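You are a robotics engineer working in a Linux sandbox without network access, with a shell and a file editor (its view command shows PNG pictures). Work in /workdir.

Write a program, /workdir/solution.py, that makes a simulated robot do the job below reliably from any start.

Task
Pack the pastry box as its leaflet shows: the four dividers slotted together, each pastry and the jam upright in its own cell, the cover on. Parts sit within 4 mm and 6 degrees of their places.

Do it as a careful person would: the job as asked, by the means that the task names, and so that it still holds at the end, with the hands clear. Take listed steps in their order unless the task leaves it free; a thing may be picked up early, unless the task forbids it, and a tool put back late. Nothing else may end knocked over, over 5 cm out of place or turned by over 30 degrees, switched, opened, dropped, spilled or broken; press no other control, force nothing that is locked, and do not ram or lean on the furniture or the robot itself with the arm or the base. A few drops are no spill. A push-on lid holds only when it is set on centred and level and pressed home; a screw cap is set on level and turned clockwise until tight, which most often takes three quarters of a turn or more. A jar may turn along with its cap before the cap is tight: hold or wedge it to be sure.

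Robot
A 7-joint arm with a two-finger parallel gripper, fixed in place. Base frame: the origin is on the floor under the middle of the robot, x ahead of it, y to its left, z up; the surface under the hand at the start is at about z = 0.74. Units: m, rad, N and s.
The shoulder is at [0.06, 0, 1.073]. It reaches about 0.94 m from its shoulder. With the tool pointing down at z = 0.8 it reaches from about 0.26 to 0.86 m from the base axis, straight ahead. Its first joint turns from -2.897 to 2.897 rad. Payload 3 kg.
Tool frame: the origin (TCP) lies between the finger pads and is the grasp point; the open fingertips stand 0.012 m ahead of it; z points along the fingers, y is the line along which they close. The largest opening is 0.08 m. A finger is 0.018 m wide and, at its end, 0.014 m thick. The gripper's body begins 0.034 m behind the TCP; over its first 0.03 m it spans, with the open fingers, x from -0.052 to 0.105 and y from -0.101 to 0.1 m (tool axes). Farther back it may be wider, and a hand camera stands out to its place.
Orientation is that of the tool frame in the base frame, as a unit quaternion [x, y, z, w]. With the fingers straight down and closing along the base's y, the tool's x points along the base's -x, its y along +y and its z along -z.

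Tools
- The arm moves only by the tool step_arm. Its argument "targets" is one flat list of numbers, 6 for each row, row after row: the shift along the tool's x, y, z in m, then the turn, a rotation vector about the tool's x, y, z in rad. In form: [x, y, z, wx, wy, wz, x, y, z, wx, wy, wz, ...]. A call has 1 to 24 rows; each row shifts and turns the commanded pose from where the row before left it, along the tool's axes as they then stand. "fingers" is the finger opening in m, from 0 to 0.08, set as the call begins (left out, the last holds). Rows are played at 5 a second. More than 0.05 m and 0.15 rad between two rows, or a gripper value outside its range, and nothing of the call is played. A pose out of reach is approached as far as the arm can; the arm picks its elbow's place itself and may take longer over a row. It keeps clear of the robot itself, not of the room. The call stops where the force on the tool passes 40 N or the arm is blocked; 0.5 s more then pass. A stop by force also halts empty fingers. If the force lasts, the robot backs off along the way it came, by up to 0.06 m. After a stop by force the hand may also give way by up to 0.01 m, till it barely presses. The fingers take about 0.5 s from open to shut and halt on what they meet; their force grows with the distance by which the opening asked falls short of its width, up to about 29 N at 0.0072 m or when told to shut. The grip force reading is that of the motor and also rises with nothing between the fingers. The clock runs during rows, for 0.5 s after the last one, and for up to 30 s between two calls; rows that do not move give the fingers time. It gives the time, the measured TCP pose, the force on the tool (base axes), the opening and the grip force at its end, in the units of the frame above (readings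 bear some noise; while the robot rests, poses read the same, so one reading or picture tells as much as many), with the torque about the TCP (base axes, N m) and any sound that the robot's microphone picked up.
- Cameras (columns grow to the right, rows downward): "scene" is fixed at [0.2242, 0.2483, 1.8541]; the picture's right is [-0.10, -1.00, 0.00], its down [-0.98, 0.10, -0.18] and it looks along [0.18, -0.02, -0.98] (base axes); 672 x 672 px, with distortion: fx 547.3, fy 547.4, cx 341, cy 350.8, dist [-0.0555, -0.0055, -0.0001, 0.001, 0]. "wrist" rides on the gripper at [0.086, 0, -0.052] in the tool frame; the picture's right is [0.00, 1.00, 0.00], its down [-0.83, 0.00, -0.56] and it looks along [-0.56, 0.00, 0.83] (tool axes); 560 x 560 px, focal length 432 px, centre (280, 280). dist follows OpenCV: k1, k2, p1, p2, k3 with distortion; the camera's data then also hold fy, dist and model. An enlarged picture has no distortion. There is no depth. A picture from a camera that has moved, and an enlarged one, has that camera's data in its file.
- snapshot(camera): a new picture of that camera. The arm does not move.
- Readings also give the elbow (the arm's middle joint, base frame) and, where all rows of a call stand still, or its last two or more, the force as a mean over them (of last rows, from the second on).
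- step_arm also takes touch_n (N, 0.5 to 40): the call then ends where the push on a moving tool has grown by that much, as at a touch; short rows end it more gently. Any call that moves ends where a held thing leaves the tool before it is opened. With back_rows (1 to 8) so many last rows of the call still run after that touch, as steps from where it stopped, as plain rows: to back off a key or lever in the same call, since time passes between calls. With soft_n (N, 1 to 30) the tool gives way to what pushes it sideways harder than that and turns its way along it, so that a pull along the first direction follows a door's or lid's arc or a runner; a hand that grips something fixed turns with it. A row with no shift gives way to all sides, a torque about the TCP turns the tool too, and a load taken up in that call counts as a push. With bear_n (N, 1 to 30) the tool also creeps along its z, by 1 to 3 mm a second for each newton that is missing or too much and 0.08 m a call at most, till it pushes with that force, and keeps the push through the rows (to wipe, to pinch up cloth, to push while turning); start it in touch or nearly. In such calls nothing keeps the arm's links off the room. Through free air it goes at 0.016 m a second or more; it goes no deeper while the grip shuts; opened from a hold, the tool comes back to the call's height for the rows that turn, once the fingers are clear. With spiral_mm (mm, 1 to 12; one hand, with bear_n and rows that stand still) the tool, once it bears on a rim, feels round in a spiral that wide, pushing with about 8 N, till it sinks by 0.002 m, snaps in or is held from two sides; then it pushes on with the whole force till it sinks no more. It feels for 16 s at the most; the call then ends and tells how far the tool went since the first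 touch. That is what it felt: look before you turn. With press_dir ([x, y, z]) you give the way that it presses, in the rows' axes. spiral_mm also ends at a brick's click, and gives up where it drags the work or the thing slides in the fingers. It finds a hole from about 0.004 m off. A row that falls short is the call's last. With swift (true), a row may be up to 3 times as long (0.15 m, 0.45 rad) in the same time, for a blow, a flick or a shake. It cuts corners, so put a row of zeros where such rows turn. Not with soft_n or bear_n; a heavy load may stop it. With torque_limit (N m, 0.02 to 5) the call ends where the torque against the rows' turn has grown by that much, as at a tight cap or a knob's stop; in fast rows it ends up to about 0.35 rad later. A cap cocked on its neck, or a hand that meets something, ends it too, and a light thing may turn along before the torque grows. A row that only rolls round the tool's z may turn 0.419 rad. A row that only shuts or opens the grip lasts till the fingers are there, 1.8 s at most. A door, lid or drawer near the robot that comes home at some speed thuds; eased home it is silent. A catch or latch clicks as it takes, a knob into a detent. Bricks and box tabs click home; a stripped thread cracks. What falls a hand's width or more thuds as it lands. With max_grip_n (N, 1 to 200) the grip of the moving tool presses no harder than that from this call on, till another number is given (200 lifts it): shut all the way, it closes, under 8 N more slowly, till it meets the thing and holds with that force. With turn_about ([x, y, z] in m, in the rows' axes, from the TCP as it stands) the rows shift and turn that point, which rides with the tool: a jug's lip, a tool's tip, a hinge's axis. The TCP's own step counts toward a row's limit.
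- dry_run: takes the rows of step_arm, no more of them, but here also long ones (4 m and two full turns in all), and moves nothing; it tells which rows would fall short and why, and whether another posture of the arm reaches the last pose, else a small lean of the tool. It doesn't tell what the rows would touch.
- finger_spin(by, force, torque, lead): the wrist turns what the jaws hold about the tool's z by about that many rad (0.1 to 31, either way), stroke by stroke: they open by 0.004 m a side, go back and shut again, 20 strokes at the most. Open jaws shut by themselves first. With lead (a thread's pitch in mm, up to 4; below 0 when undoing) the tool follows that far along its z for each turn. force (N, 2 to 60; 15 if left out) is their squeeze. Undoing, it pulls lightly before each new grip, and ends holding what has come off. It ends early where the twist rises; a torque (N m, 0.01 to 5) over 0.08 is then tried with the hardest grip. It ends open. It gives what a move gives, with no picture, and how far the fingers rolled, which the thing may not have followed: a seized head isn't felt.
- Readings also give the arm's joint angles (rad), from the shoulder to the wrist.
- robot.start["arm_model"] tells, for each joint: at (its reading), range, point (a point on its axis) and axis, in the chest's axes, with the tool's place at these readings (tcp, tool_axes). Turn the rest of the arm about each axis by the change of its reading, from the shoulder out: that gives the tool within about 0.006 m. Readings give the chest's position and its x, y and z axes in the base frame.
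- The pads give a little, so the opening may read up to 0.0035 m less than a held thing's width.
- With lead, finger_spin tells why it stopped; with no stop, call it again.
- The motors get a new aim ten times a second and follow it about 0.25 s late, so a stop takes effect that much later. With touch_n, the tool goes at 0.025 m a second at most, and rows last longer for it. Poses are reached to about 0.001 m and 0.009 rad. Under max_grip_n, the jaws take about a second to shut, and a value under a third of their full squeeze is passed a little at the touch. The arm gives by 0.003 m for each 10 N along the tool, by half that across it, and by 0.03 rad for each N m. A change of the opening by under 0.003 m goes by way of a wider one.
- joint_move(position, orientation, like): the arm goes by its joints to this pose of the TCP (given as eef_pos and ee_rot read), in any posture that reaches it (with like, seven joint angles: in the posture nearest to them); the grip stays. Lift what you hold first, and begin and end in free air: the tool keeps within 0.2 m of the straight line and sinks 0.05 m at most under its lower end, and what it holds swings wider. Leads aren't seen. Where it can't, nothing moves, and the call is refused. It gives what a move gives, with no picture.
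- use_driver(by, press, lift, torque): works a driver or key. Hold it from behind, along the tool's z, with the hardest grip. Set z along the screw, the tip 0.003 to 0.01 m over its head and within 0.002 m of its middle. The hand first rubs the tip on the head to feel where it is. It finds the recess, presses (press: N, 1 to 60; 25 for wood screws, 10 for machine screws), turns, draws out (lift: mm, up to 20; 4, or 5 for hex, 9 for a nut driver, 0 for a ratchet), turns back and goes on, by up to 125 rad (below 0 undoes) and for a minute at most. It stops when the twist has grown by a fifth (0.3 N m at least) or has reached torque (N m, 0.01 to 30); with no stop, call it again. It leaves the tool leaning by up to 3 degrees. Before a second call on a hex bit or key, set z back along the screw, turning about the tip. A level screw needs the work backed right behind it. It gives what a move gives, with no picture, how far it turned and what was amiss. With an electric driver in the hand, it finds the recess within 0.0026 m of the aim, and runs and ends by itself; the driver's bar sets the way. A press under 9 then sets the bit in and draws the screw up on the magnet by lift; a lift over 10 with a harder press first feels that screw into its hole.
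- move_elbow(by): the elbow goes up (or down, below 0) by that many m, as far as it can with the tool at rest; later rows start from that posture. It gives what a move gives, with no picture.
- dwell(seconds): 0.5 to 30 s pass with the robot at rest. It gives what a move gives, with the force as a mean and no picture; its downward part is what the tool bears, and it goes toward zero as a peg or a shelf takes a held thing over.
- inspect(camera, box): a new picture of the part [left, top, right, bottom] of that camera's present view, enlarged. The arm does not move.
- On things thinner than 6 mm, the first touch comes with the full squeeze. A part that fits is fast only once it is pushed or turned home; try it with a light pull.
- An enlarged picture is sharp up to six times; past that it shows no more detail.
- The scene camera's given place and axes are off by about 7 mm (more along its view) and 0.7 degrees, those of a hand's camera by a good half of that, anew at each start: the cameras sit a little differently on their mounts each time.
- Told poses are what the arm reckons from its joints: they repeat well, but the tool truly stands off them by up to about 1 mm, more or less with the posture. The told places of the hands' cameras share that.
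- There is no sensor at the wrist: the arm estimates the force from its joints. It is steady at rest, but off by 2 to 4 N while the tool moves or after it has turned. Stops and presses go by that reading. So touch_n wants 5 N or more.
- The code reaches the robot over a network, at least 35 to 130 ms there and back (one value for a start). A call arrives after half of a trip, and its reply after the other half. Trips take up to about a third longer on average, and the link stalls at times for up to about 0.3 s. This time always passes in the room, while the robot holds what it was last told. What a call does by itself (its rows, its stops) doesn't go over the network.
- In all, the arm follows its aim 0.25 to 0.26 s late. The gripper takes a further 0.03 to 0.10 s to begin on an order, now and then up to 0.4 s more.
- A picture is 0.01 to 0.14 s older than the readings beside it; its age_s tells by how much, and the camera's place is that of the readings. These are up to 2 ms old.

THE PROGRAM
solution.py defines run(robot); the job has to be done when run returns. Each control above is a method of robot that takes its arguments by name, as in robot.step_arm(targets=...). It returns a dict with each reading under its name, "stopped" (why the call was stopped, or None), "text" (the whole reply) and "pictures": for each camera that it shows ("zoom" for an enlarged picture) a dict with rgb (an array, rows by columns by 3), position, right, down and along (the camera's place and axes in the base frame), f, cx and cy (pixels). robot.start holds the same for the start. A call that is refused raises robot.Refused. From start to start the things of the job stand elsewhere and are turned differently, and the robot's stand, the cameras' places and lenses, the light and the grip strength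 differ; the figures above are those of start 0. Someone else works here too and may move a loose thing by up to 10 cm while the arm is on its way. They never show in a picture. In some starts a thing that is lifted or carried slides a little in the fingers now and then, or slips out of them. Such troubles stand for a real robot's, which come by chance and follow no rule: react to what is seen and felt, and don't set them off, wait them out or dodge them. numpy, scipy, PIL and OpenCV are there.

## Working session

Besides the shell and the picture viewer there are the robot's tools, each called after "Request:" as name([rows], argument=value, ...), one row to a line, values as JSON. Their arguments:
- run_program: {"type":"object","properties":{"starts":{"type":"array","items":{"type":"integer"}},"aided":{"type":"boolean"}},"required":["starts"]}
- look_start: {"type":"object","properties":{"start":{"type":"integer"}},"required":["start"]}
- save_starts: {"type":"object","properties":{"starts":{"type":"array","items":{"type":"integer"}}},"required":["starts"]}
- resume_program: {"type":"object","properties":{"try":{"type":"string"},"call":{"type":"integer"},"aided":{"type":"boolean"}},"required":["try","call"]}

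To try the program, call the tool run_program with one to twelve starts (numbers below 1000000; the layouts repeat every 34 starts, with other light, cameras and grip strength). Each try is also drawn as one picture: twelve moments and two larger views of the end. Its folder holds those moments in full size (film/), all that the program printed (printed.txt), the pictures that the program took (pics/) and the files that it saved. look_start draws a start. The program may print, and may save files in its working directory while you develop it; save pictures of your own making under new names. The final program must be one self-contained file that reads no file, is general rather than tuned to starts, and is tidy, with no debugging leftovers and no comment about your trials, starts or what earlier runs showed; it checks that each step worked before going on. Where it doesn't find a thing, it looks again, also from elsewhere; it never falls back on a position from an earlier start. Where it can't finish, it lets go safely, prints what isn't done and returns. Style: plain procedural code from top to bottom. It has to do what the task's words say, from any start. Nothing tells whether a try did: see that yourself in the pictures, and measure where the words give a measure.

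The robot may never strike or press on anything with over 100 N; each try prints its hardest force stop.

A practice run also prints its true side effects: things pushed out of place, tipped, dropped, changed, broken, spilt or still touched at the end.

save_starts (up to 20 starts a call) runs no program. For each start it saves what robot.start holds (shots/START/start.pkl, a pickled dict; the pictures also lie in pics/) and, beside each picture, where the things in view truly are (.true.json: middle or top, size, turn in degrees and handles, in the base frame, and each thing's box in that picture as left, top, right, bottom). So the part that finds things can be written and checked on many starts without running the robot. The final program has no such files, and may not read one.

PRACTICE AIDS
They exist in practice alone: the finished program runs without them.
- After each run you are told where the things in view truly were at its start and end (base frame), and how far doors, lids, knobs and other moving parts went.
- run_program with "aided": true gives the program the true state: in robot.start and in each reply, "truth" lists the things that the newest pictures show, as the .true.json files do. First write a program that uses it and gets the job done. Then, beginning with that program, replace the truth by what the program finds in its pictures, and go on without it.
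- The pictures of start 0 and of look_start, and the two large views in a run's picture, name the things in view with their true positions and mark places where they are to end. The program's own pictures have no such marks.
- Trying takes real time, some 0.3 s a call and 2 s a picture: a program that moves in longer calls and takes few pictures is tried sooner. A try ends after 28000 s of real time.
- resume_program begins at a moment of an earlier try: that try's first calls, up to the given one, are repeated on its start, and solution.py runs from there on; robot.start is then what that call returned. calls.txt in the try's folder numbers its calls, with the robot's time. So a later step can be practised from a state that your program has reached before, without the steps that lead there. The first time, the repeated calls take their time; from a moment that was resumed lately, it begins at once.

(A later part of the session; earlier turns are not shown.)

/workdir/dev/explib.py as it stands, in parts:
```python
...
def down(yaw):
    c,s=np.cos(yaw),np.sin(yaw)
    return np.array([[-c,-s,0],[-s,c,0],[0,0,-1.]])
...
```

```bash
cd /workdir
python3 -c "
import pickle, numpy as np, cv2
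rows=[];r2=[]
for s in (23,26,14,12):
    L=pickle.load(open(f'runs/009_start{s}/log.pkl','rb'))
    rows.append(np.vstack([cv2.resize(l['pic']['rgb'],(450,450),interpolation=cv2.INTER_AREA) for l in L if l['tag']=='rack'][:2]))
    if s in(23,26): r2.append(np.hstack([l['pic']['rgb'] for l in L if l['tag']=='survey']))
cv2.imwrite('view/a.png',np.hstack(rows)[:,:,::-1]);cv2.imwrite('view/b.png',np.vstack(r2)[:,:,::-1])
"
```

```text
(no output)
```

View /workdir/view/a.png

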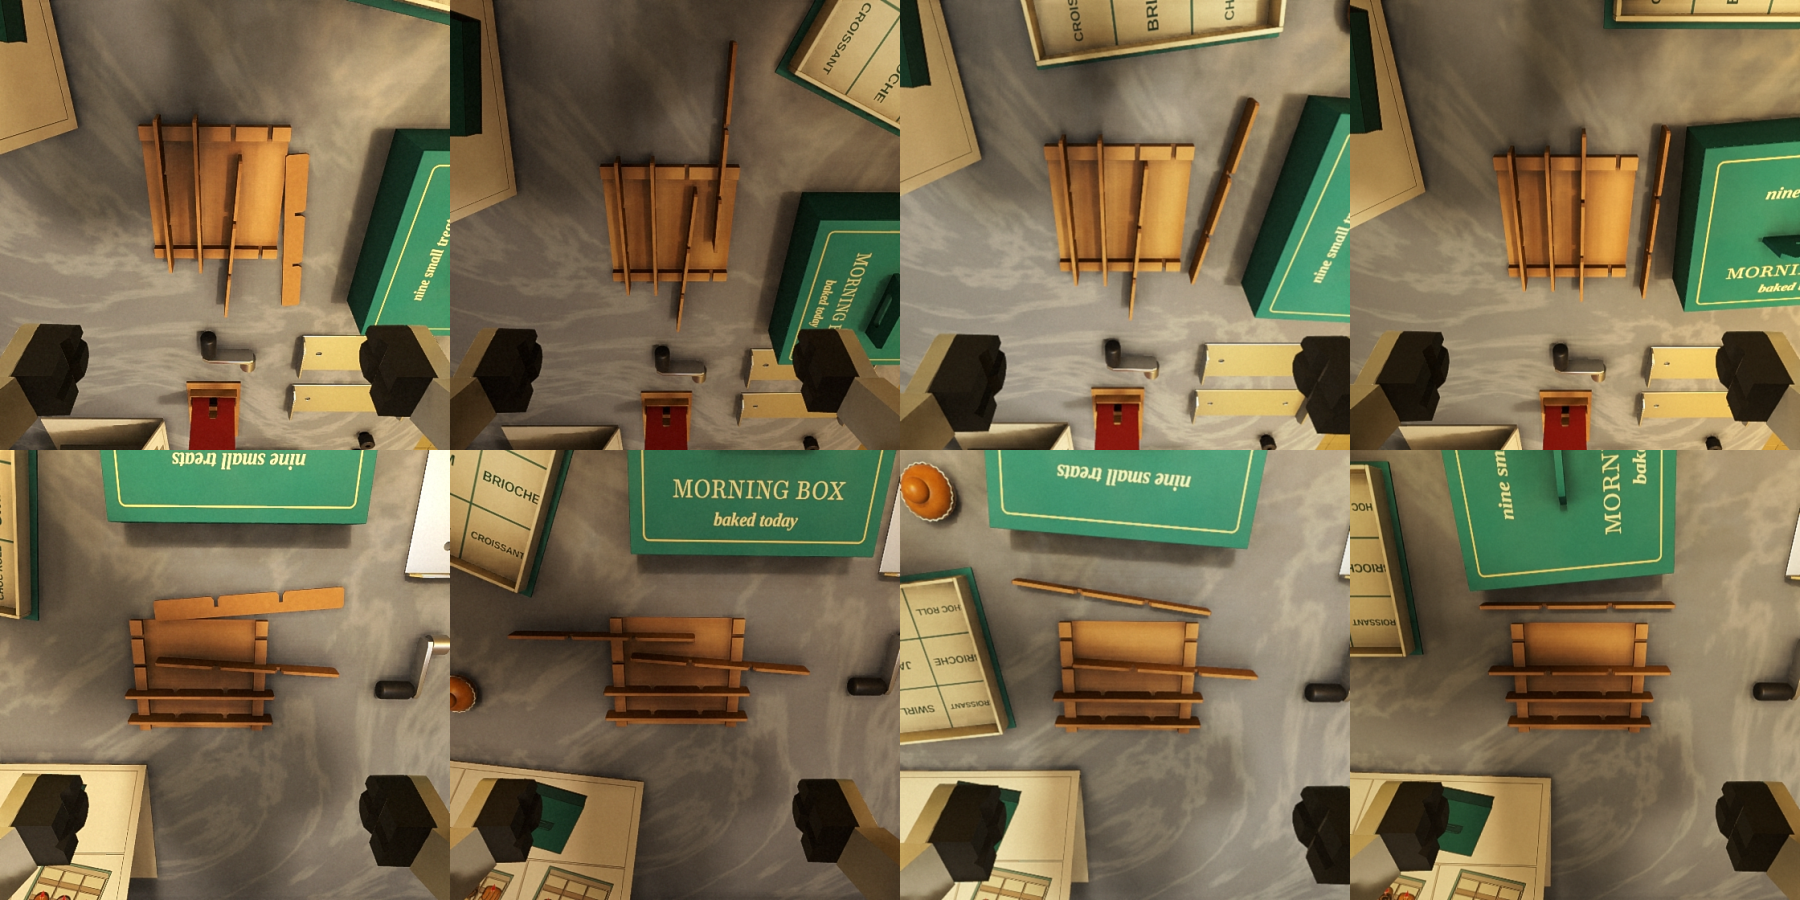

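View /workdir/view/b.png

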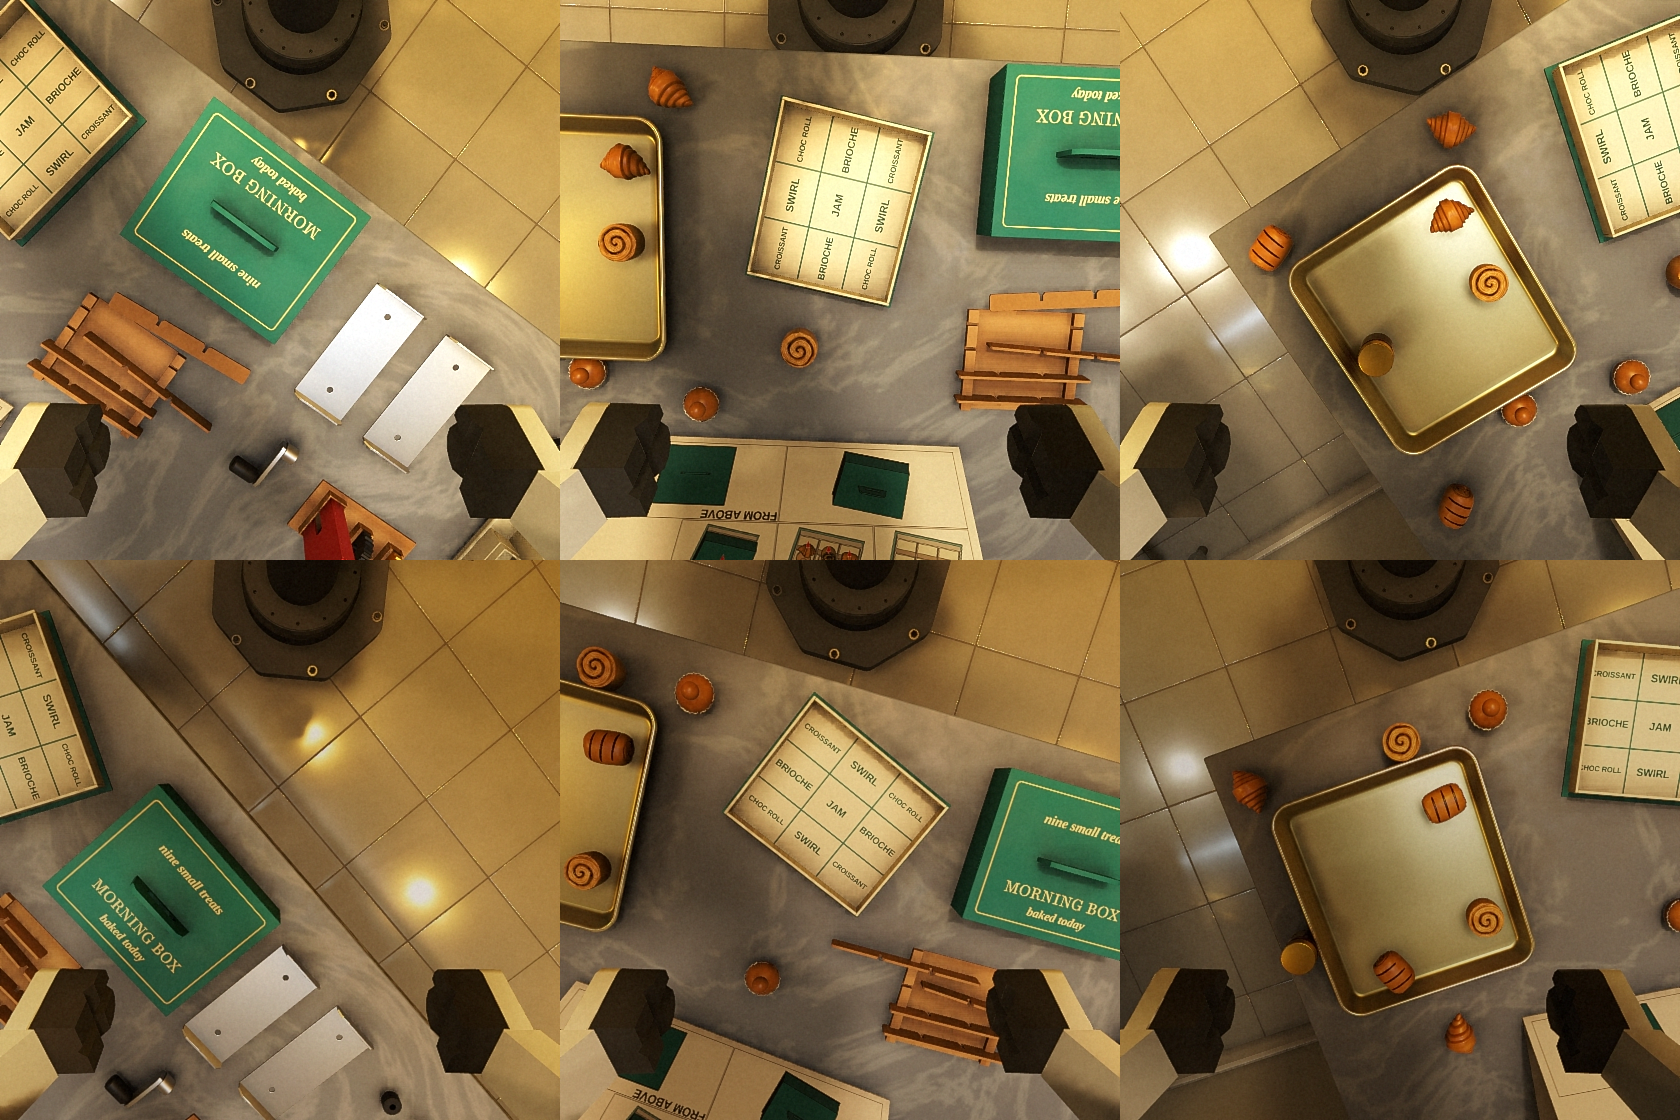

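```bash
cd /workdir; python3 -c "
import pickle, numpy as np, cv2
rows=[]
for s,k in ((23,2),(26,2),(25,2),(24,2)):
    L=pickle.load(open(f'runs/009_start{s}/log.pkl','rb'))
    im=[l['pic']['rgb'] for l in L if l['tag']=='survey'][k]
    f=cv2.GaussianBlur(im.astype(np.float32),(0,0),0.8)+6
    Q=np.log(f[...,0]/f[...,1]); Y=np.log(f[...,1]/f[...,2])
    print(np.median(Q),np.median(Y))
    q=cv2.applyColorMap(np.clip((Q-np.median(Q))*255/0.9+40,0,255).astype(np.uint8),cv2.COLORMAP_TURBO)
    Z=Q-0.2*Y
    y=cv2.applyColorMap(np.clip((Z-np.median(Z))*255/0.9+40,0,255).astype(np.uint8),cv2.COLORMAP_TURBO)
    rows.append(np.vstack([cv2.resize(a,(400,400),interpolation=cv2.INTER_AREA) for a in (im[:,:,::-1],q,y)]))
cv2.imwrite('view/a.png',np.hstack(rows))
"
```

```text
0.18121846 0.38371673
0.22369148 0.42490587
0.19412711 0.4701782
0.15370592 0.45513257
```

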